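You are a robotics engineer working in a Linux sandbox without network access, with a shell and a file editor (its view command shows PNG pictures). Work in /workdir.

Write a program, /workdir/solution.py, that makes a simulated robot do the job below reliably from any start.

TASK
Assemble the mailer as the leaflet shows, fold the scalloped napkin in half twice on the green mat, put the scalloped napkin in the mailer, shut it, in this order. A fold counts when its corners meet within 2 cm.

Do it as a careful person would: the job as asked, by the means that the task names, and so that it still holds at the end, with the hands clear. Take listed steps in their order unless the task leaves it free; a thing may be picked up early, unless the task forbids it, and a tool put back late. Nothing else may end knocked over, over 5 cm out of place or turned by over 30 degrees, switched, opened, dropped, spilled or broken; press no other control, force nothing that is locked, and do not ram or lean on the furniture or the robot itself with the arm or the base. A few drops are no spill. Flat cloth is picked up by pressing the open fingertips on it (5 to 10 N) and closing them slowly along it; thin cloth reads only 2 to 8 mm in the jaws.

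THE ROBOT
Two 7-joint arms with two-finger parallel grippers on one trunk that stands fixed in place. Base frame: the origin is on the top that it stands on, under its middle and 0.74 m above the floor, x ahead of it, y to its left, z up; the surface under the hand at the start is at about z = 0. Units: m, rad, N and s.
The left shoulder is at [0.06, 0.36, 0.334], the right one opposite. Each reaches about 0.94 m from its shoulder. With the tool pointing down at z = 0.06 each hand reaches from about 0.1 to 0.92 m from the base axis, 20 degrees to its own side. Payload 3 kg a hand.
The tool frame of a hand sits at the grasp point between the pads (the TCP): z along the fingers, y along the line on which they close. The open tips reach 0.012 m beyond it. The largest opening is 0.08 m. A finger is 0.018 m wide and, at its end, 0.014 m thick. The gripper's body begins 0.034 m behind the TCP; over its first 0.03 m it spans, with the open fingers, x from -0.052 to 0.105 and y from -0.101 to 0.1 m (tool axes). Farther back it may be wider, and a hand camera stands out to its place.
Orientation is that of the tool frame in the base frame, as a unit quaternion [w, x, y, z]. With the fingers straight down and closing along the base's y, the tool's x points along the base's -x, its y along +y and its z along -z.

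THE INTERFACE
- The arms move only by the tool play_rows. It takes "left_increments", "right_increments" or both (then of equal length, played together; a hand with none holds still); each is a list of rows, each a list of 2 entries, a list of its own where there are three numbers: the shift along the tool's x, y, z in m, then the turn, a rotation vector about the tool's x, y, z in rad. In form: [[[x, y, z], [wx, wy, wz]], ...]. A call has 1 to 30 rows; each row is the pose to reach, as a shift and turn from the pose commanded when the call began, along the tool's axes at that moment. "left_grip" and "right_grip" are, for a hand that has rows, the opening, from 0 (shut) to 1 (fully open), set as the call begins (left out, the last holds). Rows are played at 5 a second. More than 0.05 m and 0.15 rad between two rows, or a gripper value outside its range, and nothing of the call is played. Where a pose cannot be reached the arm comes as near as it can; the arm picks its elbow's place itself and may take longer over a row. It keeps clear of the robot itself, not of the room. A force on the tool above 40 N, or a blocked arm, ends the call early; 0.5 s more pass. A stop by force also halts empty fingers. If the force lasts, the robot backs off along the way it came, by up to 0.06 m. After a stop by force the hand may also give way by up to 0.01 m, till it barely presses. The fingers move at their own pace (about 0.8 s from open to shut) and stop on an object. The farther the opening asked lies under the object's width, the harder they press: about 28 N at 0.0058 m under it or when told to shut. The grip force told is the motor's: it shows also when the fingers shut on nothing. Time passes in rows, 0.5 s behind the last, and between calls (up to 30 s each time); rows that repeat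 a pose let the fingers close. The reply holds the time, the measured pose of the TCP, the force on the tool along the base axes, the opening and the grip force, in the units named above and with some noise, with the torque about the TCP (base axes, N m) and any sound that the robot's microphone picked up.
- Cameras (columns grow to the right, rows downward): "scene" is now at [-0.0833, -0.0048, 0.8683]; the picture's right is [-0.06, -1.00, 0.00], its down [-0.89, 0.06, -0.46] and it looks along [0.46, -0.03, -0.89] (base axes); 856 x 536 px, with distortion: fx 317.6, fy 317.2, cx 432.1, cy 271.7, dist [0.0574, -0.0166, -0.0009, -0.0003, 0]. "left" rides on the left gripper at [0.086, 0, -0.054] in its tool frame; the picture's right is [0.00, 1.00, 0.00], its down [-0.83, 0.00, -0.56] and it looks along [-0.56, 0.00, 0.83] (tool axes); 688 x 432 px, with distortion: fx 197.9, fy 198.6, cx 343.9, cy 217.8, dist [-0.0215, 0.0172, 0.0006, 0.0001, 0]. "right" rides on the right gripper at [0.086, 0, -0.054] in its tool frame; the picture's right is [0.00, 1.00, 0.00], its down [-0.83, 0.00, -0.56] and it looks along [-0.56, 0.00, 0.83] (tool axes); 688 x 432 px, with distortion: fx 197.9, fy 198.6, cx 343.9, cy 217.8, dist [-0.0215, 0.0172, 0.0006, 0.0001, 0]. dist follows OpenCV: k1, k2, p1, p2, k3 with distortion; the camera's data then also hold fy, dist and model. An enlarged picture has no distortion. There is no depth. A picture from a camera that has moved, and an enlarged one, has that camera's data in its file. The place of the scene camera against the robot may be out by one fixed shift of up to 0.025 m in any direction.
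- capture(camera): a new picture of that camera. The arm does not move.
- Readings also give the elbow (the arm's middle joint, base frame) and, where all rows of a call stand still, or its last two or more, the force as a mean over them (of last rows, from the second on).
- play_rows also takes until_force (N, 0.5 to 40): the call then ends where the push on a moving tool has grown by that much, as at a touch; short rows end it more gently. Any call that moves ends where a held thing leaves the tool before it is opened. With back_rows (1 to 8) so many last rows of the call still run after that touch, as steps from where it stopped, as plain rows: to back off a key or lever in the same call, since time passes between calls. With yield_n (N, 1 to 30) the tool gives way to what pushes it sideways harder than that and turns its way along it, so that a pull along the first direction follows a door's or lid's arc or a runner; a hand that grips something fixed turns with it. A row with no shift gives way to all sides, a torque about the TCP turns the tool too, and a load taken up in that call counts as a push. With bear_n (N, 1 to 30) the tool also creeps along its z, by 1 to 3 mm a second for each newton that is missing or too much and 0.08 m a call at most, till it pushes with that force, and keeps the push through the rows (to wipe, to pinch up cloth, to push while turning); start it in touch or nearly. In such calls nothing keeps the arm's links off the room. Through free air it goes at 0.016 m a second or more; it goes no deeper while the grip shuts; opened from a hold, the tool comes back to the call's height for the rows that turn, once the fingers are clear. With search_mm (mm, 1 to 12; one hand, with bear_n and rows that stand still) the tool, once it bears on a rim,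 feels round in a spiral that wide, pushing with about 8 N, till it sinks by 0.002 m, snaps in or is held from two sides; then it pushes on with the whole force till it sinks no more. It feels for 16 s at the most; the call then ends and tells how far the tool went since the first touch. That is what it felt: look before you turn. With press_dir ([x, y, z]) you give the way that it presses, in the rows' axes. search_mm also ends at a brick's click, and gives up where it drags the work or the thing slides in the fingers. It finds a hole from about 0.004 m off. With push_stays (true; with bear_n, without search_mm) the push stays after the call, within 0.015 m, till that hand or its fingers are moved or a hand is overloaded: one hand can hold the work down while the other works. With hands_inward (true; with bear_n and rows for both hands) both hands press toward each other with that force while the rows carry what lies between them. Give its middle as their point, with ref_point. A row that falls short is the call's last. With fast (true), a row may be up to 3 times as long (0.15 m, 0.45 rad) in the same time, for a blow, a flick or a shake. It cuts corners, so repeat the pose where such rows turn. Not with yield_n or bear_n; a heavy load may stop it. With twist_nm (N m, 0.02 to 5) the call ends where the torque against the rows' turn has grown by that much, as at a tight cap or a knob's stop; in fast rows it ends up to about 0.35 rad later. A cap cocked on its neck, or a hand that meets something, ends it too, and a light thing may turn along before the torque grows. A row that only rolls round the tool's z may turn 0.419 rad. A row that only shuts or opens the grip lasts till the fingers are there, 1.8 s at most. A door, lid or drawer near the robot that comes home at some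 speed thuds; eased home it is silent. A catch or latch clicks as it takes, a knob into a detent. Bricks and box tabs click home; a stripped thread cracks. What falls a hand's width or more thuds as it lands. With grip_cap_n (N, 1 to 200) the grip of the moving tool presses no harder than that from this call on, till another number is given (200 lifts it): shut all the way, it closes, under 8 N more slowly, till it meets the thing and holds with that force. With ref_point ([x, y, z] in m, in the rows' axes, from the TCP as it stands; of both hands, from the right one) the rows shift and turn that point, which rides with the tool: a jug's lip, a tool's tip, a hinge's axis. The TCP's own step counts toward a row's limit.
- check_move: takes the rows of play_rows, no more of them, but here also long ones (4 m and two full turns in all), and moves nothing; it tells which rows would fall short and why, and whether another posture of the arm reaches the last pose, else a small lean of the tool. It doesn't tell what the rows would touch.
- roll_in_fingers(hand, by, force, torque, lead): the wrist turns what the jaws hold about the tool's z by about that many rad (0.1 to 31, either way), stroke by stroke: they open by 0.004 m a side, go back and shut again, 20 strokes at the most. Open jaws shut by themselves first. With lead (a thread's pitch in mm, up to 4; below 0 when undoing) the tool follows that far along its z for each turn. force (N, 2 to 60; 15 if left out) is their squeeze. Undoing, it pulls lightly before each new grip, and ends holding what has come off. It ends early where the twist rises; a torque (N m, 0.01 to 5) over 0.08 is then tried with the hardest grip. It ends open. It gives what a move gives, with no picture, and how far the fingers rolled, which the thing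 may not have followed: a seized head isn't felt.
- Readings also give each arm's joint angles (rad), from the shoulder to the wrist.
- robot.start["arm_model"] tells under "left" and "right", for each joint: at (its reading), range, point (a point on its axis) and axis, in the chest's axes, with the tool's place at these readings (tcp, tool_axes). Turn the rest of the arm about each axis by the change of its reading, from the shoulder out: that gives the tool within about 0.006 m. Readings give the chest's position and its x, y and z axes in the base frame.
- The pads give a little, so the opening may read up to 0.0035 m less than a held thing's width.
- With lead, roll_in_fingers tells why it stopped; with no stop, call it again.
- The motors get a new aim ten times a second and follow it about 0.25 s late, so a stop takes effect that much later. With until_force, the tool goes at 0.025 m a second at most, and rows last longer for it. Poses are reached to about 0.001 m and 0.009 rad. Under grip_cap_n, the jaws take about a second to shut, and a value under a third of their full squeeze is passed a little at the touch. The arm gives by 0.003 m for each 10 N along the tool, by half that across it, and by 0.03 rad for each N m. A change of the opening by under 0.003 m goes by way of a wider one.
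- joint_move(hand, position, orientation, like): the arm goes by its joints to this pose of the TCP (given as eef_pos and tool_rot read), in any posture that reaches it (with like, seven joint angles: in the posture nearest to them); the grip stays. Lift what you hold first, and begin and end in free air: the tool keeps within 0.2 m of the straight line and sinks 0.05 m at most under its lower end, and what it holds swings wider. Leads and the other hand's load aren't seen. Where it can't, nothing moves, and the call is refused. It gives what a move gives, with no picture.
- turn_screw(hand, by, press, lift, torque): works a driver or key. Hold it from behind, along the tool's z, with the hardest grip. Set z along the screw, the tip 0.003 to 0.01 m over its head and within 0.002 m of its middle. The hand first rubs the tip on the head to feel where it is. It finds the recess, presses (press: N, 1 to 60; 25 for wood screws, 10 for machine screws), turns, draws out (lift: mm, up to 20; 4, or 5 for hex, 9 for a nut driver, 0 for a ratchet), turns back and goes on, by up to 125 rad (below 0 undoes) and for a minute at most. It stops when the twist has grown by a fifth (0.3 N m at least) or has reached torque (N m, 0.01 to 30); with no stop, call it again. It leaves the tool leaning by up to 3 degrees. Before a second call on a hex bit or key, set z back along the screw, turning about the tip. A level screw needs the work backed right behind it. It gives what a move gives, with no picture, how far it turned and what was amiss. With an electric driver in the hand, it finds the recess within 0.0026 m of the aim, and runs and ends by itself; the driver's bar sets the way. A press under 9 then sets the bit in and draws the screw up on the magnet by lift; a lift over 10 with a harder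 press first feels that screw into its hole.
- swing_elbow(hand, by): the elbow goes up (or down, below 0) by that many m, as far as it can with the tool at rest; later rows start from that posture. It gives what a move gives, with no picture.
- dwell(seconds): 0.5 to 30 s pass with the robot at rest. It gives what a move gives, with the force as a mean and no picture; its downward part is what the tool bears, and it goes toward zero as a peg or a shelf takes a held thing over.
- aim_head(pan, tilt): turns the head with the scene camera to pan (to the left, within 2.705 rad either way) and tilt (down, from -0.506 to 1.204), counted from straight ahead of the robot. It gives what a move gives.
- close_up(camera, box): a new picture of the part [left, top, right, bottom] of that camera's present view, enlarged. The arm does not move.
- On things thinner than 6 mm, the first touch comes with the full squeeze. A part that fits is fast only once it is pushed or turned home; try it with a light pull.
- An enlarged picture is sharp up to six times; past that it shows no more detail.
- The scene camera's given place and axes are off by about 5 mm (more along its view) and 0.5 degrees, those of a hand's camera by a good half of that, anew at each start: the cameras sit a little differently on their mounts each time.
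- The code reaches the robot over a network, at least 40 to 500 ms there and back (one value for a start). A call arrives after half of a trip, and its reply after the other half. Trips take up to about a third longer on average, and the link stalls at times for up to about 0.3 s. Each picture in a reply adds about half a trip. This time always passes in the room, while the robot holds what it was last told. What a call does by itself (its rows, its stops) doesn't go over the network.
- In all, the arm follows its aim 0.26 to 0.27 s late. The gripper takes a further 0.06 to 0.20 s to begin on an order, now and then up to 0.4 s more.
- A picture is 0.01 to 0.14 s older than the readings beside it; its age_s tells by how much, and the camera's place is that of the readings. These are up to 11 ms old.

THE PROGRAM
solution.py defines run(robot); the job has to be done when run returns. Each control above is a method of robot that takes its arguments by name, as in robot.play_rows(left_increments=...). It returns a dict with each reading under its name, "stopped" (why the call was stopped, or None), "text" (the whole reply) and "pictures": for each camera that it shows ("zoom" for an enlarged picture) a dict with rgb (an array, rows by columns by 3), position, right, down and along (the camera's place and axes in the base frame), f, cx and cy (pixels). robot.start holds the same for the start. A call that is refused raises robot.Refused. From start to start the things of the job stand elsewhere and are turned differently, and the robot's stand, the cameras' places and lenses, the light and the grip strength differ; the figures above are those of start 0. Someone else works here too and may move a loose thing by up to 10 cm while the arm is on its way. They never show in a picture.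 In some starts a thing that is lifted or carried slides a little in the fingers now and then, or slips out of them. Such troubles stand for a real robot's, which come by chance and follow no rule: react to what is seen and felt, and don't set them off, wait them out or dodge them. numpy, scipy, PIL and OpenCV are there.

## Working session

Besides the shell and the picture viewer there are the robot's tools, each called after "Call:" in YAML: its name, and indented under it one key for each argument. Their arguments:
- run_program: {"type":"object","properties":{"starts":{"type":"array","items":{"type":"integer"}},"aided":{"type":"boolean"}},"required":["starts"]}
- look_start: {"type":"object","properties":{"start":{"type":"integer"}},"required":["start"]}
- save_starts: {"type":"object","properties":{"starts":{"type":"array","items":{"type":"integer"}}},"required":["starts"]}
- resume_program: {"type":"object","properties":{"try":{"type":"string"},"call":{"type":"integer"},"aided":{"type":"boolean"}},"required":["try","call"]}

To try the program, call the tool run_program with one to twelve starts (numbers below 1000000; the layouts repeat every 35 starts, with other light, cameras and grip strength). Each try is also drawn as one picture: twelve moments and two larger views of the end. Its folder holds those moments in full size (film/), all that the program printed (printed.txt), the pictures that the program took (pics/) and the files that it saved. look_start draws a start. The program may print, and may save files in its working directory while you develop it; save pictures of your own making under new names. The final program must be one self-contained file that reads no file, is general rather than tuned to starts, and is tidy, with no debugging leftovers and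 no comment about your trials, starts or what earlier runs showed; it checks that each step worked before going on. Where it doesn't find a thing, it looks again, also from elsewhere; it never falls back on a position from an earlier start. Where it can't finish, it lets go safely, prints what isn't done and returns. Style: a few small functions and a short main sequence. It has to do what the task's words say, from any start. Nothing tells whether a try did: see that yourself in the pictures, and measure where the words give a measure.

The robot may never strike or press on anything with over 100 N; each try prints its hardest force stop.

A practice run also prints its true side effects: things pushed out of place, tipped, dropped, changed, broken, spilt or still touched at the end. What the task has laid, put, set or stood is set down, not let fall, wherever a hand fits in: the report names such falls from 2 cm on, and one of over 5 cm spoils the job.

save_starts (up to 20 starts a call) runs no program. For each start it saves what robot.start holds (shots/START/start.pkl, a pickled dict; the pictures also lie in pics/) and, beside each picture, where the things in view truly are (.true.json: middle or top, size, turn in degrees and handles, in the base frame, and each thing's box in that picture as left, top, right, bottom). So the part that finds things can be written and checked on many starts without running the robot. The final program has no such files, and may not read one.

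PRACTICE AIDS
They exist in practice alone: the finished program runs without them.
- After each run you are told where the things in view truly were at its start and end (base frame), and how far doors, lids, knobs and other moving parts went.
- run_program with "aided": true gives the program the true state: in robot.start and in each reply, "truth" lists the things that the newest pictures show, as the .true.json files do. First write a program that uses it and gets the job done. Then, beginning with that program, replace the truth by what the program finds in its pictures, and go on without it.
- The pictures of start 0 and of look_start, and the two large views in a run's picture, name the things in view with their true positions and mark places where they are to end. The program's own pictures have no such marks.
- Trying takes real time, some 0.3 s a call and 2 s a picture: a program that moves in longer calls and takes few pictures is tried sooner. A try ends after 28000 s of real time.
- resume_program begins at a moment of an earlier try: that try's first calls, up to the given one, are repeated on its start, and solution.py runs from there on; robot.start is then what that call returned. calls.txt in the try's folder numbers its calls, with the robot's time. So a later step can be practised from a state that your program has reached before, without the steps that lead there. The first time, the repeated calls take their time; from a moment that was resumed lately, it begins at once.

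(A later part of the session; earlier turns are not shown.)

```bash
cd /workdir; cat src/box.py
```

```text
# ---------------------------------------------------------------- assembling the mailer

SQUARE = 82          # a fold counts as square from this angle on


def sweep(start, end, step=6):
    return np.linspace(start, end, int(abs(end - start) / step) + 2)


def hold_down(rig, hand, touching, newtons=14, opening=0.08):
    travel(rig, hand, shift(z=0.015) @ touching, opening)
    rig.press(hand, touching, newtons)


def hold_side(rig, hand, side, lean=0):
    """Press on a flat side wall; a hand that leans out has its camera outside."""
    touching = tool((0.185, -0.005, CARD), 0 if lean else 180, lean, 0, (HALF, 0, 0))
    hold_down(rig, hand, rig.box @ mirror(touching, side))


def let_up(rig, hand, height=0.06):
    rig.go(hand, shift(z=0.008) @ rig.aim[hand], speed=0.03)
    rig.go(hand, shift(z=height) @ rig.aim[hand])


def take_front_wall(rig, hand='left', side=-1):
    """Grip the front wall upright near its end on `side`, leaning out of the other hand's way."""
    def at(y, z):
        return shift(y=y) @ spin(ACROSS, 5, (0, -WALL_Y, 0)) @ mirror(tool((0.066, -WALL_Y, z), 0, 15, 0), side)
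    if rig.holder == (hand, side):
        return
    early, low = -0.01 * (rig.folds['front'] < 70), 0.032 if rig.packed else 0.018
    travel(rig, hand, rig.box @ at(early, 0.065), grip=0.08 if early else 0.03)
    rig.go(hand, rig.box @ at(early, 0.011 if early else low), speed=0.08)
    if early:
        rig.go(hand, rig.box @ at(0, 0.011), grip=0.06, speed=0.02)
        rig.go(hand, rig.aim[hand], grip=0.03, rest=1)
        rig.go(hand, rig.box @ at(0, low + 0.002), grip=0, speed=0.01)
        rig.go(hand, rig.box @ at(0, low), speed=0.01)
    rig.grasp(hand, 'the front wall')
    rig.holder, rig.held, rig.folds['front'] = (hand, side), at(0, low), 85


def hold_front_wall(rig, hand, side, newtons=10):
    take_front_wall(rig, hand, side)
    rig.go(hand, shift(z=-0.0004 * newtons) @ rig.box @ rig.held, speed=0.01)


def end_hold(rig):
    """Note that the front wall is held no more: it springs back unless a side wall keeps it up."""
    if rig.holder:
        rig.holder, rig.folds['front'] = None, 86 if rig.clicked else 52


def let_go(rig):
    if rig.holder:
        hand = rig.holder[0]
        rig.go(hand, rig.box @ rig.held, speed=0.02)
        end_hold(rig)
        release(rig, hand, 0.03 if rig.clicked else 0.08)


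def release(rig, hand, opening=0.08, back=0.05):
    rig.set_grip(hand, opening)
    rig.go(hand, rig.aim[hand] @ shift(z=-back), speed=0.1)


def slide_box(rig, path):
    rig.go(rig.holder[0], *[place @ rig.held for place in [rig.box] + path], speed=0.08, rate=0.5, rest=1)
    rig.box = path[-1]


def carry_blank(rig, grip, path):
    """Clamp the flat blank by opposite edges between the shut fingers of both hands, and slide it along `path`."""
    outward = (grip['left'] - grip['right'])[:3, 3]
    outward /= np.linalg.norm(outward)

    def hands(place, out, z=0.):
        return {hand: [between(rig.box, place, t) @ shift(*side * out * outward + z * UP) @ grip[hand]
                       for t in (1 / 3, 2 / 3, 1)] for hand, side in zip(HANDS, (1, -1))}

    def squeeze(place, out):
        for hand in HANDS:
            rig.settle(hand)
        rig.move(hands(place, out), speed=0.04, rate=0.2, rest=1)
        rig.box = place
        return (rig.force('left') - rig.force('right')) @ place[:3, :3] @ outward / 2
    for hand, poses in hands(rig.box, 0.007, 0.02).items():
        travel(rig, hand, poses[0], grip=0)
    rig.move(hands(rig.box, 0.007, 0.003), speed=0.05)
    squeeze(rig.box, 0.007)
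    out = 0.
    for place in [rig.box] + path:
        while squeeze(place, out) < 2 and out > -0.004:
            out -= 0.0006
        if out <= -0.004:     # it has slipped out
            break
    squeeze(rig.box, 0.006)
    rig.move(hands(rig.box, 0.006, 0.05))


def edge_pose(first, second, lean=0., overlap=0.):
    """Open fingers at a flap's edge (frame: y into the flap); each is given as (advance, height)."""
    (y1, z1), (y2, z2) = first, second
    span = 0.08 + THICK
    return (shift(0, (y1 + y2) / 2, (z1 + z2) / 2 + 0.07 * abs(z1 - z2))
            @ spin(UP, np.degrees((y1 - y2) / span))
            @ spin((0, -1, 0), np.degrees((z1 - z2) / span))
            @ tool((0, 0, 0), -90, lean, -90, (-HALF, 0, -overlap)))


def walk_edge_up(rig, hand, edge, push=6, low=0.0014, high=0.015):
    """Get the edge of a flat flap onto the faces of the fingers; returns the edge frame as felt.

    One finger lifts the edge by friction, the other stays low and takes it over.
    """
    start = edge @ edge_pose((-0.004, low), (-0.008, low))
    travel(rig, hand, shift(z=0.02) @ start, grip=0.08)
    rig.go(hand, shift(z=0.003) @ start, speed=0.05, rest=2)
    rig.settle(hand)
    rig.go(hand, start, speed=0.02)
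    edge, inward = edge @ shift(y=-0.004), edge[:3, 1]
    leaning = [((0, z), (0, z), lean, (z - 0.002 - 2 * HALF * sin(lean)) / cos(lean))
               for lean, z in zip((8, 16, 24, 32), np.linspace(high, 0.018, 4))]
    for steps, rest in (([((0, low), (-0.004, low))], 8),
                        ([((0, high), (-0.004, low)), ((0, high), (0, low)), ((-0.004, high), (0, low))], 1),
                        ([((-0.004, 0.002), (0, 0.002)), ((0, 0.002), (0, 0.002))] + leaning, 1)):
        poses = [edge @ edge_pose(*step) for step in steps]
        rig.go(hand, *poses, speed=0.006, rate=0.2 if len(steps) > 3 else 0.08, rest=rest, bear_n=push,
               press_dir=(rig.aim[hand][:3, :3].T @ inward).tolist())
        edge = edge @ shift(y=(rig.aim[hand] - poses[-1])[:3, 3] @ inward)
    return edge


def raise_front_wall(rig):
    hold_down(rig, 'right', rig.box @ tool((0, 0.04, CARD + 0.0533 * sin(5.5)), 180, 5.5, 90), 18)
    edge = walk_edge_up(rig, 'left', rig.box @ flat(0, -WALL_Y - WALL, 0))
    arc = [(WALL * (1 - cos(t)) + 0.003, 0.012 + WALL * sin(t)) for t in (10, 18, 26, 35, 50, 70, 90)]
    rig.go('left', *[edge @ edge_pose(p, p, 35, 0.007) for p in arc], speed=0.02, rate=0.3, rest=2)
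    rig.go('left', shift(*-0.045 * edge[:3, 1]) @ rig.aim['left'], speed=0.04)
    rig.folds['front'] = 48
    let_up(rig, 'right')


def lid_arc(box, start, end):
    """Poses of a hand behind the lid that take it from one slope to another."""
    poses = []
    for slope in sweep(start, end):
        r = LID_REACH - np.interp(slope, (15, 30, 60, 112, 135, 155), (0.004, 0.01, 0.02, 0.03, 0.11, 0.14))
        lean = np.interp(slope, (15, 45, 100, 130, 155), (5, 12, 20, 20, 15))
        poses.append(box @ tool((0, WALL_Y + r * cos(slope), r * sin(slope)), 90, lean, 90, (-HALF, 0, 0)))
    return poses


def raise_back_wall(rig, x=0.07, lean=12, angle=58):
    """Break the back crease by swinging the base up round it."""
    def swung(start, end):
        return [rig.box @ shift(0, 2 * WALL_Y - 0.171 * cos(t) - 0.002 * (1 - sin(t)), 0.171 * sin(t)) @ rig.held
                for t in sweep(start, end)]
    take_front_wall(rig)
    hold_down(rig, 'right', rig.box @ tool((x, 0.11, CARD), 90, lean, 90, (HALF, 0, 0)), 15, 0)
    rig.go('left', *swung(0, angle), speed=0.08, rest=1)
    rig.call('dwell', seconds=3)
    rig.go('left', *swung(angle, 34), speed=0.1)
    rig.go('right', shift(z=0.008) @ rig.aim['right'], speed=0.03)
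    rig.go('right', rig.box @ shift(0.03, 0.03, 0.12) @ np.linalg.inv(rig.box) @ rig.aim['right'])
    rig.go('left', *swung(34, 0), speed=0.1, rest=1, folding={'back': 26})


def crease_back_wall(rig, hand, side, lean, angle=145):
    hold_side(rig, other(hand), side, lean)
    start = rig.folds['back'] - 11
    travel(rig, hand, lid_arc(rig.box, start, start)[0], grip=0.05)
    rig.go(hand, *lid_arc(rig.box, start, angle), speed=0.12, rest=1, folding={'back': angle})
    rig.call('dwell', seconds=4)
    rig.go(hand, *lid_arc(rig.box, angle, 65), speed=0.12, rest=1, folding={'back': 78, 'lid': 8})
    let_up(rig, other(hand))


def fold_ear(rig, hand, side, end):
    """Fold an ear of the front (`end` -1) or back (1) wall far enough that it stays square."""
    name = 'back ear' if end > 0 else 'front ear'
    wall = panel_poses(np.eye(4), rig.folds)[name.split()[0]]

    def pusher(t, clear=0.):
        ear = wall @ spin((0, -1, 0), t, (0.095, 0, CARD / 2))
        normal = -ear[:3, 2]
        if end > 0:
            pose, along = tool((0, 0, 0), np.interp(t, (10, 110, 150), (0, -75, -95)), 12, -65), 0.068
        else:
            pose, along = tool((0, 0, 0), 0, 10, 40), 0.05
        corners = [pose[:3, :3] @ (x, y * (THICK + 0.25 * z), -z) for x in (-HALF, HALF) for y in (-1, 1)
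                   for z in (0, 0.018)]
        stand_off = CARD / 2 + clear - min(corner @ normal for corner in corners)
        up = np.interp(t, (0, 30), (0.027 if end > 0 else 0.018, 0.018))
        at = apply(ear, (0.095 + np.interp(t, (0, 140), (along, 0.043)), end * (WALL_Y + up), CARD / 2))
        return rig.box @ mirror(shift(*at + stand_off * normal) @ pose, side)
    first, last = rig.folds[name, side], 161 if end > 0 else 157
    start = pusher(first - 3, 0.008)
    travel(rig, hand, shift(*0.025 * side * (end > 0) * rig.box[:3, 0]) @ start, grip=0)
    rig.go(hand, start, *[pusher(t) for t in sweep(first, last, 10)], speed=0.06, rest=1, folding={(name, side): 90})
    rig.call('dwell', seconds=3)
    rig.go(hand, *[pusher(t) for t in sweep(last, 80, 10)], speed=0.08)
    rig.go(hand, shift(*0.02 * side * (end > 0) * rig.box[:3, 0] + 0.05 * UP) @ rig.aim[hand])


def fold_ears(rig, hand, side):
    hold_front_wall(rig, other(hand), -side)
    for end, name in ((-1, 'front ear'), (1, 'back ear')):
        if rig.folds[name, side] < SQUARE:
            fold_ear(rig, hand, side, end)


def close_side(rig, hand, side):
    """Stand a side wall up, roll its inner wall over the ears and pinch the tabs home."""
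    def pusher(x, z, lean, across):
        """The point of the finger ends that lies `across` from the hand's middle, inward, is at (x, z)."""
        return rig.box @ mirror(tool((x, -0.046, z), -90, lean, 0, (0, across, 0)), side)

    def on_arc(t, opening=0.):
        r = np.interp(t, (7, 40), (0.087, 0.083))
        return pusher(0.098 + r * cos(t), CARD / 2 + r * sin(t), 20, opening / 2 + THICK)

    def on_inner_wall(bend, along):
        x = 0.098 - 0.0067 * sin(bend / 2) - along * sin(bend) + CARD / 2 * cos(bend)
        z = 0.0498 + 0.0067 * cos(bend / 2) + along * cos(bend) + CARD / 2 * sin(bend)
        return pusher(x, z, 20, wide / 2 + THICK)
    holder, wide = other(hand), 0.05
    hold_front_wall(rig, holder, -side)
    held, pressing = rig.box @ rig.held, rig.aim[holder]
    far = 0.098 if rig.folds['outer', -side] > 45 else 0.2
    roll = spin(rig.box[:3, 1], -side * np.degrees(0.048 / (0.2 + far)), apply(rig.box, (-side * far, 0, 0)))
    travel(rig, hand, shift(*0.035 * side * rig.box[:3, 0] + 0.004 * UP) @ on_arc(7), grip=0)
    rig.go(holder, held, roll @ held, speed=0.04, rate=0.15, rest=1)
    rig.go(hand, on_arc(7), speed=0.04, rest=1)
    rig.go(holder, held, pressing, speed=0.02, rate=0.1, rest=1)
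    rig.go(hand, *[on_arc(t) for t in sweep(7, 52)], speed=0.04, rest=1)
    rig.folds.update({('outer', side): 51, ('top', side): 50, ('inner', side): 30})     # should it spring back
    rig.go(hand, *[on_arc(t, wide) for t in sweep(66, 88)], grip=wide, speed=0.04, rest=1)
    rig.go(hand, *[on_inner_wall(t, 0.026 + t / 7000) for t in sweep(10, 70, 10)], speed=0.03, rest=1)
    rig.go(hand, pusher(0.129, 0.042, 20, -wide / 2), speed=0.02, rest=2)     # lets the ears swing back
    rig.go(hand, pusher(0.099, 0.047, 18, 0), pusher(0.093, 0.04, 8, 0), pusher(0.085, 0.033, 0, 0), grip=0.036,
           speed=0.02)
    clicks = rig.clicks
    for z in (0.033, 0.03, 0.018, 0.013, 0.03, 0.016, 0.02, 0.013):
        rig.go(hand, pusher(0.088, z, 0, 0), pusher(0.0935, z, 0, 0), speed=0.025)
        rig.set_grip(hand, 0, rest=3)
        if 0.006 < rig.width(hand) < 0.0115:
            click_home(rig, hand, clicks)
        rig.go(hand, pusher(0.0935, z, 0, 0), grip=0.027, grip_cap_n=200, rest=2, speed=0.025)
        if rig.clicks > clicks:
            rig.clicked.add(side)
            rig.folds.update({'back': 86, ('front ear', side): 90, ('back ear', side): 90,
                              ('outer', side): 89.5, ('top', side): 79, ('inner', side): 100})
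            break
    rig.go(hand, pusher(0.0935, 0.075, 0, 0), speed=0.1)


def click_home(rig, hand, clicks):
    """With a side wall pinched lightly, draw its inner layer down till the tabs are heard."""
    rig.go(hand, rig.aim[hand], grip=0, grip_cap_n=12, rest=2)
    for _ in range(3):
        if rig.clicks > clicks or rig.force(hand)[2] > 28:
            break
        rig.go(hand, shift(z=-0.004) @ rig.aim[hand], speed=0.01, rest=1)


# ---------------------------------------------------------------- the lid
# Lid frame: origin on its hinge, z along it, y out of its top; its tilt is 0 upright and 90 shut.

LID = 0.1697


def lid_frame(tilt):
    return shift(0, 0.089, 0.0495) @ spin(ACROSS, tilt)


def lid_tilt(rig):
    return rig.folds['back'] + rig.folds['lid'] - 90


def fold_wing(rig, hand, side, lean=45, facing=0, angle=105):
    def gripping(t, back=0.):
        pose = spin(UP, -t, (0.087, 0, 0)) @ tool((0.104, 0, 0.132), facing, lean, 0) @ shift(z=-back)
        return rig.box @ lid_frame(lid_tilt(rig)) @ mirror(pose, side)
    hold_front_wall(rig, other(hand), -side)
    travel(rig, hand, gripping(0, 0.045), grip=0.05)
    rig.go(hand, gripping(0), speed=0.08)
    rig.grasp(hand, 'a flap of the lid')
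    rig.go(hand, *[gripping(t) for t in sweep(0, angle, 8)], rest=1, folding={('wing', side): angle})
    rig.call('dwell', seconds=3)
    rig.go(hand, *[gripping(t) for t in sweep(angle, 60, 8)], folding={('wing', side): 60})
    release(rig, hand, 0.03, 0.045)


def fold_tuck(rig, hand, side, lean=0, facing=0, angle=109):
    def gripping(t, back=0.):
        pose = spin(ACROSS, t, (0, 0, LID)) @ tool((0.03, 0, LID + 0.011), facing, lean, 0) @ shift(z=-back)
        return rig.box @ lid_frame(lid_tilt(rig)) @ mirror(pose, side)
    hold_front_wall(rig, other(hand), -side)
    travel(rig, hand, gripping(0, 0.045), grip=0.06)
    rig.go(hand, gripping(0), speed=0.08)
    rig.grasp(hand, 'a flap of the lid')
    rig.go(hand, *[gripping(t) for t in sweep(0, angle, 8)], rest=1, folding={'tuck': angle})
    rig.call('dwell', seconds=5)
    rig.go(hand, *[gripping(t) for t in sweep(angle, 64, 8)], folding={'tuck': 64})
    release(rig, hand, 0.03, 0.045)


def lower_lid(rig, pitch=55, lean=45, end=78, stay=63):
    """Clamp the wings in with both hands and bring the lid down till the side walls hold them."""
    def clamps(tilt, out=0., sink=0.):
        pose = (shift(0.085 + out, -0.002, 0.135 - sink) @ spin(UP, -6)
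                @ spin(ACROSS, -pitch - 0.7 * max(0, tilt - 58)) @ tool((0, 0, 0), 0, lean, 0, (-HALF, 0, 0)))
        return {hand: rig.box @ lid_frame(tilt) @ mirror(pose, side) for hand, side in zip(HANDS, (-1, 1))}

    def both(stages, **options):
        rig.move({hand: [stage[hand] for stage in stages] for hand in HANDS}, **options)
    start = lid_tilt(rig)
    for hand in HANDS:
        travel(rig, hand, clamps(start, 0.04)[hand], grip=0)
    both([clamps(start, 0.02), clamps(start)], speed=0.02, rest=1, folding={('wing', 1): 90, ('wing', -1): 90})
    both([clamps(t, 0, np.interp(t - start, (0, 5, 50), (0, 0.002, 0.001))) for t in sweep(start, end, 4)],
         speed=0.05, rest=1, folding={'lid': end + 4})
    rig.call('dwell', seconds=5)
    both([clamps(t) for t in sweep(end, stay, 4)], speed=0.05, rest=1, folding={'lid': stay})
    both([clamps(stay, 0.015)], speed=0.02)
    both([clamps(stay, 0.04), clamps(20, 0.04)], speed=0.12)


def curling(rig, tilt, out, opening=0.04):
    """The left hand with one finger on the lid and the other one down in front of the tuck."""
    pose = tool((0.012, -0.166 - out, CARD - opening * sin(32)), 180, 32, -90, (0, -opening / 2, 0), 21)
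    return rig.box @ lid_frame(tilt) @ spin(ACROSS, -90) @ pose


def on_lid(rig, z):
    return rig.box @ tool((0.005, -0.07, z), 180, 0, 0, (HALF, 0.0266, 0), 21)


def curl_tuck(rig, wide=0.062):
    """Bend the tuck under the lid, draw the finger up along it, and lower it behind the front wall."""
    tilt = np.clip(lid_tilt(rig) + 6, 68, 74)
    travel(rig, 'left', curling(rig, 50, 0.03, wide), grip=wide)
    rig.go('left', *[curling(rig, t, 0.03, wide) for t in sweep(50, tilt)], speed=0.05, rest=1,
           folding={'lid': tilt + 4})
    for out in (-0.003, -0.006, -0.009):
        for opening in np.linspace(wide, 0.04, 5):
            rig.go('left', curling(rig, tilt, out, opening), grip=opening, speed=0.03, rest=1, folding={'tuck': 102})
        rig.go('left', *[curling(rig, t, out) for t in sweep(tilt, 80, 3)], speed=0.02, rest=1, folding={'lid': 84})
        if rig.force('left')[2] < 10:     # more means that the tuck stands on the front wall
            rig.go('left', curling(rig, 80, 0.015), on_lid(rig, 0.11), speed=0.05)
            rig.go('left', on_lid(rig, 0.06), on_lid(rig, 0.12), speed=0.04, folding={'lid': 87, 'tuck': 92})
            return
        rig.go('left', curling(rig, tilt, out), speed=0.03)
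    rig.go('left', curling(rig, 60, out), curling(rig, 55, 0.022), speed=0.03, folding={'lid': 62, 'tuck': 64})


def lift_lid(rig):
    """Raise a lid that has come down with its tuck outside, by hooking a finger under the tuck."""
    tilt = min(lid_tilt(rig), 86)
    travel(rig, 'left', curling(rig, 62, 0.045, 0.08), grip=0.08)
    rig.go('left', curling(rig, tilt - 2, 0.045, 0.08), speed=0.06)
    rig.go('left', curling(rig, tilt - 2, 0.016, 0.08), curling(rig, 72, 0.012, 0.08), curling(rig, 60, 0.012, 0.08),
           curling(rig, 55, 0.04, 0.08), speed=0.03, folding={'lid': 62, 'tuck': 60})


def tuck_in(rig):
    """With the right hand as a stop behind the mailer, get the tuck behind the front wall and press the lid shut."""
    stop = rig.box @ tool((0.02, 0.092, 0.029), 90, 30, 0, (-HALF, 0, 0), 18)
    travel(rig, 'right', shift(*0.012 * rig.box[:3, 1]) @ stop, grip=0.04)
    rig.go('right', stop, speed=0.03)
    for _ in range(5):
        (lift_lid if lid_tilt(rig) > 75 else curl_tuck)(rig)
        look(rig, ['lid', 'tuck'], elsewhere=False)
        if lid_tilt(rig) > 78 and rig.folds['tuck'] > 72:
            break
    else:
        raise Failed('the tuck would not go in')
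    rig.go('left', on_lid(rig, 0.12), on_lid(rig, 0.06), grip=0.04, speed=0.06)
    rig.press('left', on_lid(rig, 0.0511), 8)
    rig.call('dwell', seconds=4)
    let_up(rig, 'left')
    rig.go('right', shift(*0.015 * rig.box[:3, 1]) @ stop, speed=0.05)
    rig.folds.update(lid=90, tuck=90)
```

```bash
cd /workdir; cat src/plan.py
```

```text
# ---------------------------------------------------------------- reach and clearance

BACK_WALL, SIDE_WALL = 0.38, 0.83     # from the middle of the mat
MAT = 0.158                           # half its size
CLEAR, AMPLE = 0.03, 0.04             # room to spare that will do, and past which more is no better
GRIPS = [('left', -1), ('right', 1), ('left', 1), ('right', -1)]     # hand and end of the front wall
STRETCHED = 0.467                     # elbow angle of an arm at its full length


class Arm:
    """Kinematics of one arm, for many postures at once."""

    def __init__(self, start, hand):
        model, chest = start['arm_model'][hand], vec(*start['chest position'])
        self.side = 1 if hand == 'left' else -1
        self.zero = vec(*model['at'])
        self.low, self.high = np.transpose(model['range'])
        self.points = model['point'] + chest
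        self.axes = model['axis'] / np.linalg.norm(model['axis'], axis=1, keepdims=True)
        self.tool = shift(*(model['tcp'] + chest))
        self.tool[:3, :3] = Rotation.from_matrix(np.transpose(model['tool_axes'])).as_matrix()
        self.inward = -self.side * np.sign(self.forward(np.array([[0, 0, 0, 1.5, 0, 1.5, 0]]))[2][5, 0, 1])

    def forward(self, q):
        """Tool poses, and a point and the direction of every joint axis."""
        pose, points, axes = np.tile(np.eye(4), (len(q), 1, 1)), [], []
        for point, axis, angle in zip(self.points, self.axes, (q - self.zero).T):
            points.append(pose[:, :3] @ np.r_[point, 1])
            axes.append(pose[:, :3, :3] @ axis)
            joint = np.tile(np.eye(4), (len(q), 1, 1))
            joint[:, :3, :3] = Rotation.from_rotvec(np.outer(angle, axis)).as_matrix()
            joint[:, :3, 3] = point - joint[:, :3, :3] @ point
            pose = pose @ joint
        return pose @ self.tool, np.array(points), np.array(axes)

    def solve(self, q, goals, rounds=4, upright=False):
        """Postures near `q` that reach the goals, and by how much they miss them.

        `upright` asks for an elbow in the upright plane through shoulder and wrist.
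        """
        low, high = self.low + 0.02, self.high - 0.02
        for left in range(rounds, -1, -1):
            pose, points, axes = self.forward(q)
            turn = Rotation.from_matrix(goals[:, :3, :3] @ pose[:, :3, :3].transpose(0, 2, 1)).as_rotvec()
            error = np.c_[goals[:, :3, 3] - pose[:, :3, 3], 0.3 * turn]
            if not left:
                return q, np.linalg.norm(error, axis=1)
            slope = np.concatenate([np.cross(axes, pose[:, :3, 3] - points), 0.3 * axes], 2).transpose(1, 2, 0)
            eased = (slope * np.clip(np.minimum(q - low, high - q) / 0.3, 0.02, 1)[:, None]).transpose(0, 2, 1)
            inverse = eased @ np.linalg.inv(slope @ eased + 1e-4 * np.eye(6))
            drift = 0.3 * (np.maximum(0, 0.5 - q + low) - np.maximum(0, 0.5 - high + q))
            if upright:
                out = np.cross(UP, points[5] - points[0]) * self.side
                out /= np.linalg.norm(out, axis=1, keepdims=True)
                lever = (np.cross(axes[:3], points[3] - points[:3]) * out).sum(2).T
                drift[:, :3] -= 10 * lever * ((points[3] - points[0]) * out).sum(1)[:, None]
            step = (inverse @ error[..., None] + (left > 2) * (np.eye(7) - inverse @ slope) @ drift[..., None])[..., 0]
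            q = np.clip(q + step / np.maximum(1, abs(step).max(1, keepdims=True) / 0.3), low, high)

    def reach(self, goals):
        """Elbow-up postures for the goals, found afresh."""
        wrist = goals[:, :3, 3] - 0.2 * goals[:, :3, 2] - self.points[0]
        q = np.tile([0, 0.3, 0, 2.2, 0, 0.64, 0], (len(goals), 1))
        q[:, 0] = np.arctan2(wrist[:, 1], wrist[:, 0]) * np.sign(self.axes[0, 2])
        pose, _, axes = self.forward(q)
        roll = np.radians(facing_of(goals) - facing_of(pose)) * np.sign(axes[6, :, 2])
        middle = (self.low[6] + self.high[6]) / 2
        q[:, 6] = (roll - middle + np.pi) % (2 * np.pi) - np.pi + middle
        return self.solve(np.clip(q, self.low + 0.05, self.high - 0.05), goals, 14, True)[0]

    def balls(self, q):
        """The arm as balls (x, y, z, radius): 4 column, 4 upper arm, 13 forearm, 15 hand, 2 fingers."""
        pose, p, a = self.forward(q)
        bulge = p[5] + 0.075 * self.inward * a[5]

        def hand(x, y, z):
            return pose[:, :3] @ (x, y, z, 1)
        links = [(p[0] - 0.22 * UP, p[0], .085, 4), (p[1], p[2], .075, 4),
                 (p[3] - .055 * a[3], p[3] + .055 * a[3], .065, 2), (bulge + .4 * (p[3] - p[5]), bulge, .05, 3),
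                 (p[3], p[4], .065, 6), (p[5] - .03 * a[5], p[5] + .03 * a[5], .06, 2),
                 (hand(0, 0, -.25), hand(0, 0, -.12), .052, 4), (hand(.085, 0, -.068),) * 2 + (.022, 1),
                 (hand(-.02, -.075, -.061), hand(-.02, .075, -.061), .027, 5),
                 (hand(.01, -.075, -.061), hand(.01, .075, -.061), .027, 5),
                 (hand(0, -.04, 0), hand(0, .04, 0), .012, 2)]
        return np.stack([np.c_[start + t * (end - start), np.full(len(q), radius)]
                         for start, end, radius, count in links for t in np.linspace(0, 1, count)], 1)


def facing_of(poses):
    """Direction of the camera side of hands, as it would be if they stood upright."""
    x, z = poses[..., :3, 0], poses[..., :3, 2]
    x = x - x[..., 2:] * (z - UP) / (z[..., 2:] - 1)
    return np.degrees(np.arctan2(x[..., 1], x[..., 0]))


def as_balls(points):
    return np.concatenate([points, np.zeros(points.shape[:-1] + (1,))], -1)


def seen_from(places, balls):
    return np.concatenate([(balls[..., :3] - places[:, None, :3, 3]) @ places[:, :3, :3], balls[..., 3:]], -1)


def apart(a, b):
    """Least gap between two sets of balls, for each of many cases."""
    centres = a[..., :, None, :3].astype('f4') - b[..., None, :, :3].astype('f4')
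    gaps = np.sqrt(np.einsum('...i,...i', centres, centres)) - a[..., :, None, 3] - b[..., None, :, 3]
    return gaps.min((-1, -2), initial=1.)


def room_gap(rig, balls):
    x, y, z, radius = np.moveaxis(balls, -1, 0)
    front, end = rig.leaflet
    leaflet = np.linalg.norm(np.maximum(0, [0.93 * (front + 0.4 * z - x), end - y, z - 0.265]), axis=0) + 0.01
    return (np.min([rig.mat[0] + BACK_WALL - x, y - rig.mat[1] + SIDE_WALL - 0.015, leaflet], 0) - radius).min(-1)


def arm_gap(rig, hand, q):
    """How much an arm in the postures `q` has to spare, and its balls."""
    arm = rig.arms[hand]
    balls = arm.balls(q)
    pole = np.hypot(balls[:, 8:, 0] + 0.05, balls[:, 8:, 1]) - balls[:, 8:, 3] - 0.02
    bend = q[:, 3] - STRETCHED
    return np.min([0.4 * np.minimum(q - arm.low, arm.high - q).min(1) - 0.01, 0.09 * bend * abs(bend) + 0.014,
                   apart(balls[:, 19:], balls[:, :5]) - 0.015, room_gap(rig, balls[:, 8:]), pole.min(1)], 0), balls


def posture(rig, hand):
    return np.array([rig.now[hand + '_joint angles']])


def other(hand):
    return HANDS[hand == 'left']


def raised(arm, q, pose, heights=(0.07, 0.12, 0.18, 0.25, 0.32)):
    """Postures with the hand lifted from `pose` to each of the heights."""
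    found = []
    for height in heights:
        q = arm.solve(q, (shift(z=max(0., height - pose[2, 3])) @ pose)[None], 6)[0]
        found.append(q[0])
    return found


def best_route(rig, hand, goal):
    """Postures on the way up, across and down to `goal` that keep clear of things."""
    arm, start = rig.arms[hand], posture(rig, hand)
    end = arm.reach(goal[None])
    ups, downs = raised(arm, start, rig.aim[hand]), raised(arm, end, goal)
    middles = np.array([(up + down) / 2 for up in ups for down in downs])
    poses = arm.forward(middles)[0]
    detours = [arm.solve(middles, shift(*by) @ poses, 6, upright=True)[0]
               for by in ((0, 0, .1), (.12, 0, 0), (-.12, 0, 0), (0, .12, 0), (0, -.12, 0))]
    ends = [(a, b) for a in arm.forward(np.array(ups))[0] for b in arm.forward(np.array(downs))[0]]
    detours += [arm.solve(middles, np.array([between(*pair, t) for pair in ends]), 14, upright=True)[0]
                for t in (0.3, 0.5, 0.7)]
    routes = np.array([(start[0], ups[i // len(downs)], middle, downs[i % len(downs)], end[0])
                       for some in [middles] + detours for i, middle in enumerate(some)])
    card = as_balls(card_points(rig.box, rig.folds, 0.02))
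    neighbour = rig.arms[other(hand)].balls(posture(rig, other(hand)))[0]
    spare, walls, tips = np.ones((4, 4, len(routes))), np.ones(len(routes)), []
    for leg, count in enumerate((2, 8, 8, 3)):
        for t in np.linspace(0, 1, count + 1)[:-1] + 0.5 / count:
            room, balls = arm_gap(rig, hand, (1 - t) * routes[:, leg] + t * routes[:, leg + 1])
            near = apart(balls[:, 8:] if leg in (1, 2) else balls[:, 8:-12], card) + 0.01
            low = balls[:, -12:, 2].min(1) - 0.02 + (leg in (0, 3))
            spare[leg] = np.minimum(spare[leg], [room, near, low, apart(balls[:, 8:], neighbour) + 0.01])
            walls = np.minimum(walls, room_gap(rig, balls[:, 8:]) + 0.01 * (leg == 0))
            tips.append(balls[:, -1, :3])
    effort = np.linalg.norm(np.diff(tips, axis=0), axis=2).sum(0) + 0.2 * (np.arange(len(routes)) >= len(middles))
    lack = np.maximum(0, CLEAR - spare)
    best = np.argmin(effort + 20 * lack.max((0, 1)) + 10 * lack.sum((0, 1)) + 100 * np.maximum(0, 0.01 - walls))
    if walls[best] < 0 or spare[..., best].min() < -0.04:
        raise Failed('the %s hand has no clear way' % hand)
    rig.spare = spare[..., best].min()  # dev
    return routes[best, [1, 3] if best < len(middles) else [1, 2, 3]]


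def travel(rig, hand, goal, grip=None):
    if isinstance(rig, Rehearsal):
        return rig.jump(hand, goal)
    far, turn = gap(shift(z=goal[2, 3] - rig.aim[hand][2, 3]) @ rig.aim[hand], goal)
    if far < 0.03 and turn < 0.2:
        return rig.go(hand, shift(z=max(0., rig.aim[hand][2, 3] - goal[2, 3])) @ goal, goal, grip=grip, speed=0.12)
    postures = best_route(rig, hand, goal)
    rise = max(0., rig.arms[hand].forward(postures)[0][0, 2, 3] - rig.aim[hand][2, 3])
    if rise > 0.01 or grip is not None and abs(grip - rig.width(hand)) > 0.005:
        rig.go(hand, shift(z=rise) @ rig.aim[hand], grip=grip)
    for q in postures[1:]:
        rig.swing_to(hand, q)
    rig.go(hand, goal, grip=grip)


class Rehearsal(Rig):
    """Stands in for the robot and notes the poses that a step asks for, in the mailer's frame."""

    def __init__(self, rig):
        self.box, self.folds, self.packed = np.eye(4), dict(rig.folds), rig.packed
        self.aim, self.moments, self.holder, self.clicked = {}, [], None, set()
        self.margin, self.clicks = 0., 0

    def call(self, control, **arguments):
        pass

    def settle(self, hand):
        pass

    def width(self, hand):
        return CARD

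    def force(self, hand):
        return np.zeros(3)

    def jump(self, hand, goal):
        self.aim[hand] = goal
        self.moments.append((hand, goal, True, dict(self.folds)))

    def move(self, paths, folding=(), **options):
        before = dict(self.folds)
        if 'bear_n' in options:     # the robot does not steer its elbows in such calls
            self.margin = 0.008
        for hand, path in paths.items():
            for part, pose in enumerate(path, 1):
                for name in folding:
                    self.folds[name] = np.interp(part, (0, len(path)), (before.get(name, 0), folding[name]))
                far, turn = gap(pose, [moment[1] for moment in self.moments if moment[0] == hand][-1])
                if far > 0.04 or turn > 0.3:
                    self.moments.append((hand, pose, False, dict(self.folds)))
            self.aim[hand] = path[-1]


def card_gap(rig, places, folds):
    """How far the card stays from the mat, the room and the right arm's foot, at each of `places`."""
    points = as_balls(card_points(np.eye(4), folds) @ places[:, :3, :3].transpose(0, 2, 1) + places[:, None, :3, 3])
    x, y, z = points[..., 0], points[..., 1], points[..., 2]
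    mat = np.maximum(np.maximum(abs(x - rig.mat[0]), abs(y - rig.mat[1])) - MAT - rig.keep_off, z - 0.01)
    mat = np.minimum(mat + CLEAR, 4 * mat + 0.014)
    foot = np.where(z > 0.01, np.maximum(x - 0.15, abs(y + 0.36) - 0.09) + 0.015, x + 0.1)
    return np.minimum(np.minimum(mat, foot).min(1), room_gap(rig, points) + 0.01)


def arms_gap(left, right):
    """How much there is to spare between the arms; their forearms do not go quite where they are expected."""
    return np.min([apart(left[:, 8:], right[:, :19]) - 0.005, apart(left[:, 8:19], right[:, 19:]),
                   apart(left[:, 19:], right[:, 19:]) + 0.025], 0)


def step_gap(rig, step, places):
    """How much there is to spare when `step` is done with the mailer at each of `places`."""
    trial = Rehearsal(rig)
    step(trial)
    spare, q, balls = {'card': card_gap(rig, places, rig.folds)}, {}, {}

    def note(kind, room):
        spare[kind] = np.minimum(spare.get(kind, 1), room)
    for hand, pose, afresh, folds in trial.moments:
        arm, goals = rig.arms[hand], places @ pose
        q[hand], miss = arm.solve(arm.reach(goals) if afresh else q[hand], goals, 5)
        room, balls[hand] = arm_gap(rig, hand, q[hand])
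        note(hand, np.where(miss > 0.004, -miss, room))
        links = np.concatenate([some[:, 8:21] for some in balls.values()], 1)
        note('lid', apart(seen_from(places, links), as_balls(card_points(np.eye(4), folds, 0.1))) + 0.01)
        if len(balls) == 2:
            note('arms', arms_gap(balls['left'], balls['right']) - trial.margin)
    return AMPLE - np.linalg.norm(np.maximum(0, AMPLE - np.array(list(spare.values()))), axis=0)


def card_clearance(rig, paths, folds):
    """`card_gap` along paths that all begin where the mailer is; what is tight there already does not count."""
    room = np.array([card_gap(rig, path, folds) for path in paths])
    return np.maximum(room, room - min(room[0, 0] - 0.025, 0)) + 0.005


def slide_gap(rig, grip, paths):
    """How much an arm has to spare while it takes the mailer by `grip` along each of the `paths`."""
    trial = Rehearsal(rig)
    take_front_wall(trial, *grip)
    hand, arm, lid = grip[0], rig.arms[grip[0]], as_balls(card_points(np.eye(4), trial.folds, 0.1))
    q = posture(rig, hand) if grip == rig.holder else arm.reach((rig.box @ trial.held)[None])
    q, spare = np.tile(q, (len(paths), 1)), 1
    for places in paths.swapaxes(0, 1):
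        q, miss = arm.solve(q, places @ trial.held, 5)
        room, balls = arm_gap(rig, hand, q)
        spare = np.minimum(spare, np.minimum(np.where(miss > 0.004, -miss, room + 0.01),
                                             apart(seen_from(places, balls[:, 8:21]), lid) + 0.025))
    return spare


def bowed_path(start, end, bow):
    return [shift(*4 * t * (1 - t) * vec(*bow)) @ between(start, end, t) for t in np.linspace(0, 1, 13)]


def best_place(rig, ways, yaws):
    """Which of the `ways` of doing a step has most room, and where the mailer should stand for it.

    Returns the way, the grip on the front wall that takes the mailer there (None if it may stay) and its path.
    """
    here = [step_gap(rig, way, rig.box[None])[0] for way in ways]
    rig.spare = max(here),  # dev
    if max(here) < CLEAR:
        places = np.array([flat(x, rig.mat[1] - y, yaw) for x in np.arange(0.28, 0.56, 0.03)
                           for y in np.arange(0.29, 0.58, 0.03) for yaw in yaws])
        places = places[card_gap(rig, places, rig.folds) > 0.015]
        spare = np.array([step_gap(rig, way, places) for way in ways])
        worth = spare.max(0) - [np.dot(gap(rig.box, place), (0.02, 0.004)) for place in places]
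        options = [(i, share, bow) for i in np.argsort(-worth)[:20] if spare[:, i].max() > max(here) + 0.006
                   for share in (1, 0.6, 0.3)[:1 if max(here) > 0 else 3]
                   for bow in ((0, 0), (0, -.05), (.06, -.06), (-.06, -.06), (0, -.12))]
        if options:
            paths = np.array([bowed_path(rig.box, between(rig.box, places[i], share), bow)
                              for i, share, bow in options])
            card = card_clearance(rig, paths, {**rig.folds, 'front': 85}).min(1)
            room = np.minimum([slide_gap(rig, grip, paths) for grip in GRIPS], card)
            score = np.minimum(0.3 * np.minimum(room, AMPLE), 3 * room - 0.054)
            score += [[0.002 * (grip == rig.holder)] for grip in GRIPS]
            score += [worth[i] - 0.008 * (share < 1) - 0.02 * (1 - share) - 0.02 * np.linalg.norm(bow)
                      for i, share, bow in options]
            grip, option = np.unravel_index(np.argmax(score), score.shape)
            if room[grip, option] > min(max(here), 0.02):
                rig.spare += spare[:, options[option][0]].max(), room[grip, option]  # dev
                return ways[spare[:, options[option][0]].argmax()], GRIPS[grip], list(paths[option, 1:])
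    if max(here) < -0.02:
        raise Failed('there is no room for the hands')
    return ways[np.argmax(here)], None, []


def finger_gap(rig, hand, poses):
    """How much there is to spare for an upright hand whose shut fingers stand on the table, and the arm's balls."""
    arm = rig.arms[hand]
    q, miss = arm.solve(arm.reach(poses), poses, 2)
    spare, balls = arm_gap(rig, hand, q)
    corners = poses[:, :2] @ np.array([(x, y, 0, 1) for x in (-0.016, 0.016) for y in (-THICK, THICK)]).T
    off_mat = abs(corners - rig.mat[:, None]).max(1).min(1) - MAT
    off_feet = np.linalg.norm(poses[:, None, :2, 3] - ((0.06, -0.36), (0, 0)), axis=2).min(1) - 0.19
    upright = 0.05 - 0.18 * abs(q[:, 2])     # the elbow swings out where the wrist can turn no further
    return np.min([np.where(miss > 0.004, -miss, spare), 4 * off_mat + 0.008, off_feet, upright], 0), balls


def carry_gaps(rig, places):
    """The grips on opposite edges of the flat blank, and how much each has to spare at each of `places`."""
    pairs = [[(x, y, 0), (-x, y, 180)] for x, y in ((.1255, .245), (.177, .105), (.177, -.105), (.1985, 0))]
    pairs += [[(side * x, back, 90), (side * x, front, 270)]
              for x, back, front in ((.137, .13, -.13), (.04, .344, -.134)) for side in (1, -1)]
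    grips, room = [], []
    for pair in pairs + [pair[::-1] for pair in pairs]:
        poses = [[tool((x, y, 0.0014), out + 90 - 90 * sign, point=(-sign * HALF, 0, 0)) for sign in (1, -1)]
                 for x, y, out in pair]
        gaps = [[finger_gap(rig, hand, places @ pose) for pose in some] for hand, some in zip(HANDS, poses)]
        for i, j in np.ndindex(2, 2):
            spare = np.minimum(gaps[0][i][0], gaps[1][j][0])
            fit = spare > 0
            spare[fit] = np.minimum(spare[fit], arms_gap(gaps[0][i][1][fit], gaps[1][j][1][fit]))
            grips.append({'left': poses[0][i], 'right': poses[1][j]})
            room.append(spare)
    return grips, np.array(room)


def best_carry(rig, step, yaws):
    """The first grip and path of the easiest way to where the flat blank leaves room for `step`, if it must move."""
    def final_cost(places):
        off = abs(wrap(np.array([heading(place[:, 0]) for place in places]) - np.mean(yaws))) - np.ptp(yaws) / 2
        spare = step_gap(rig, step, places) - 0.002 * np.maximum(0, off)
        return (np.maximum(0, 0.032 - spare) / 0.004) ** 4 + 1e6 * (spare < 0)
    regrip, here = 30, vec(*rig.box[:2, 3], heading(rig.box[:, 0]) % 360)
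    if final_cost(rig.box[None])[0] < regrip:
        return None, []
    size = vec(0.025, 0.02, 10)
    low = np.minimum((0.25, rig.mat[1] - 0.48, yaws[0]), here - (0, 0, 10))
    high = np.maximum((0.5, rig.mat[1] - 0.33, yaws[-1]), here + (0, 0, 10))
    node = np.int32(np.ceil((here - low) / size))
    shape = tuple(node + np.int32(np.ceil((high - here) / size)) + 1)
    places = np.array([flat(*here + (index - node) * size) for index in np.ndindex(shape)]).reshape(*shape, 4, 4)
    card = card_gap(rig, places.reshape(-1, 4, 4), rig.folds).reshape(shape)
    free = card >= min(0.02, card[tuple(node)] - 0.001)
    grips, room = carry_gaps(rig, places[free])
    toll, final = np.full((len(grips), *shape), np.inf), np.full(shape, np.inf)
    toll[:, free] = np.where(room > 0, 1 + (np.maximum(0, 0.035 - room) / 0.009) ** 4, np.inf)
    final[free] = final_cost(places[free])
    cost, stride = toll + final, -0.3 * np.linalg.norm(np.indices((1, 3, 3, 3))[1:] - 1, axis=0)
    for _ in range(50):
        ended = np.minimum(final, cost.min(0) + regrip)
        cost = toll + np.minimum(ended, grey_erosion(cost, structure=stride, mode='constant', cval=np.inf))
    node, path = tuple(node), []
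    grip = np.argmin(cost[(..., *node)])
    rig.spare = [ended[node], final[node], int(free.sum())]  # dev
    while ended[node] < final[node] and not path or cost[grip][node] - toll[grip][node] < ended[node] - 0.01:
        around = [tuple(np.clip(np.add(node, by) - 1, 0, np.subtract(shape, 1))) for by in np.ndindex(3, 3, 3)]
        node = min(around, key=lambda near: cost[grip][near] + 0.3 * np.linalg.norm(np.subtract(near, node)))
        path.append(places[node])
        rig.spare.append(round(toll[grip][node]))  # dev
    return grips[grip], path


def swept(rig, step):
    """The hand that begins `step`, and the room that it and the card take up till the other hand joins in."""
    trial = Rehearsal(rig)
    step(trial)
    first, balls = trial.moments[0][0], []
    arm = rig.arms[first]
    for hand, pose, afresh, folds in trial.moments:
        if hand != first:
            break
        goal = (rig.box @ pose)[None]
        q = arm.solve(arm.reach(goal) if afresh else q, goal, 5)[0]
        balls += [arm.balls(q)[0, 8:], as_balls(card_points(rig.box, folds, 0.06))]
        if afresh or pose is trial.moments[-1][1]:
            balls.append(arm.balls(arm.solve(q, shift(z=0.1) @ goal, 5)[0])[0, 8:])
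    return first, np.concatenate(balls)


def stand_clear(rig, hand, balls):
    """Take a hand to a resting place, unless it is well away from `balls` already."""
    arm, y = rig.arms[hand], rig.mat[1]
    if apart(arm.balls(posture(rig, hand))[0, 8:], balls) > 0.05:
        return
    if hand == 'left':
        rests = [tool((x, y + by, z), 150) for x, by, z in ((.33, -.03, .2), (.33, .1, .2), (.38, .28, .3))]
    else:
        rests = [tool((x, max(y - by, -0.62), z), 190)
                 for z in (.3, .42, .54) for by in (.55, .66) for x in (.42, .52, .33)]
    room, arms = arm_gap(rig, hand, arm.reach(np.array(rests)))
    travel(rig, hand, rests[np.argmax(np.min([room + 0.025, apart(arms[:, 8:], balls), 0.065 + 0 * room], 0))])


def go_to_view(rig, hand, target, facings):
    """Take a hand to where its camera has a good view of `target`."""
    arm, neighbour = rig.arms[hand], rig.arms[other(hand)].balls(posture(rig, other(hand)))[0]
    offsets = np.array([(x, y, z) for x in (0, .07, .14, -.07) for y in (0, .1, -.1) for z in (.22, .3, .38)])
    poses = np.array([tool(vec(*target[:2], 0) + offset, facing) for facing in facings for offset in offsets])
    q, miss = arm.solve(arm.reach(poses), poses)
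    room, balls = arm_gap(rig, hand, q)
    card = as_balls(card_points(rig.box, rig.folds, 0.02))
    room = np.min([room, apart(balls[:, 8:], card), apart(balls[:, 8:], neighbour), 0.04 - 20 * miss], 0)
    travel(rig, hand, poses[np.argmax(20 * room - np.tile(np.linalg.norm(offsets, axis=1), len(facings)))])
```

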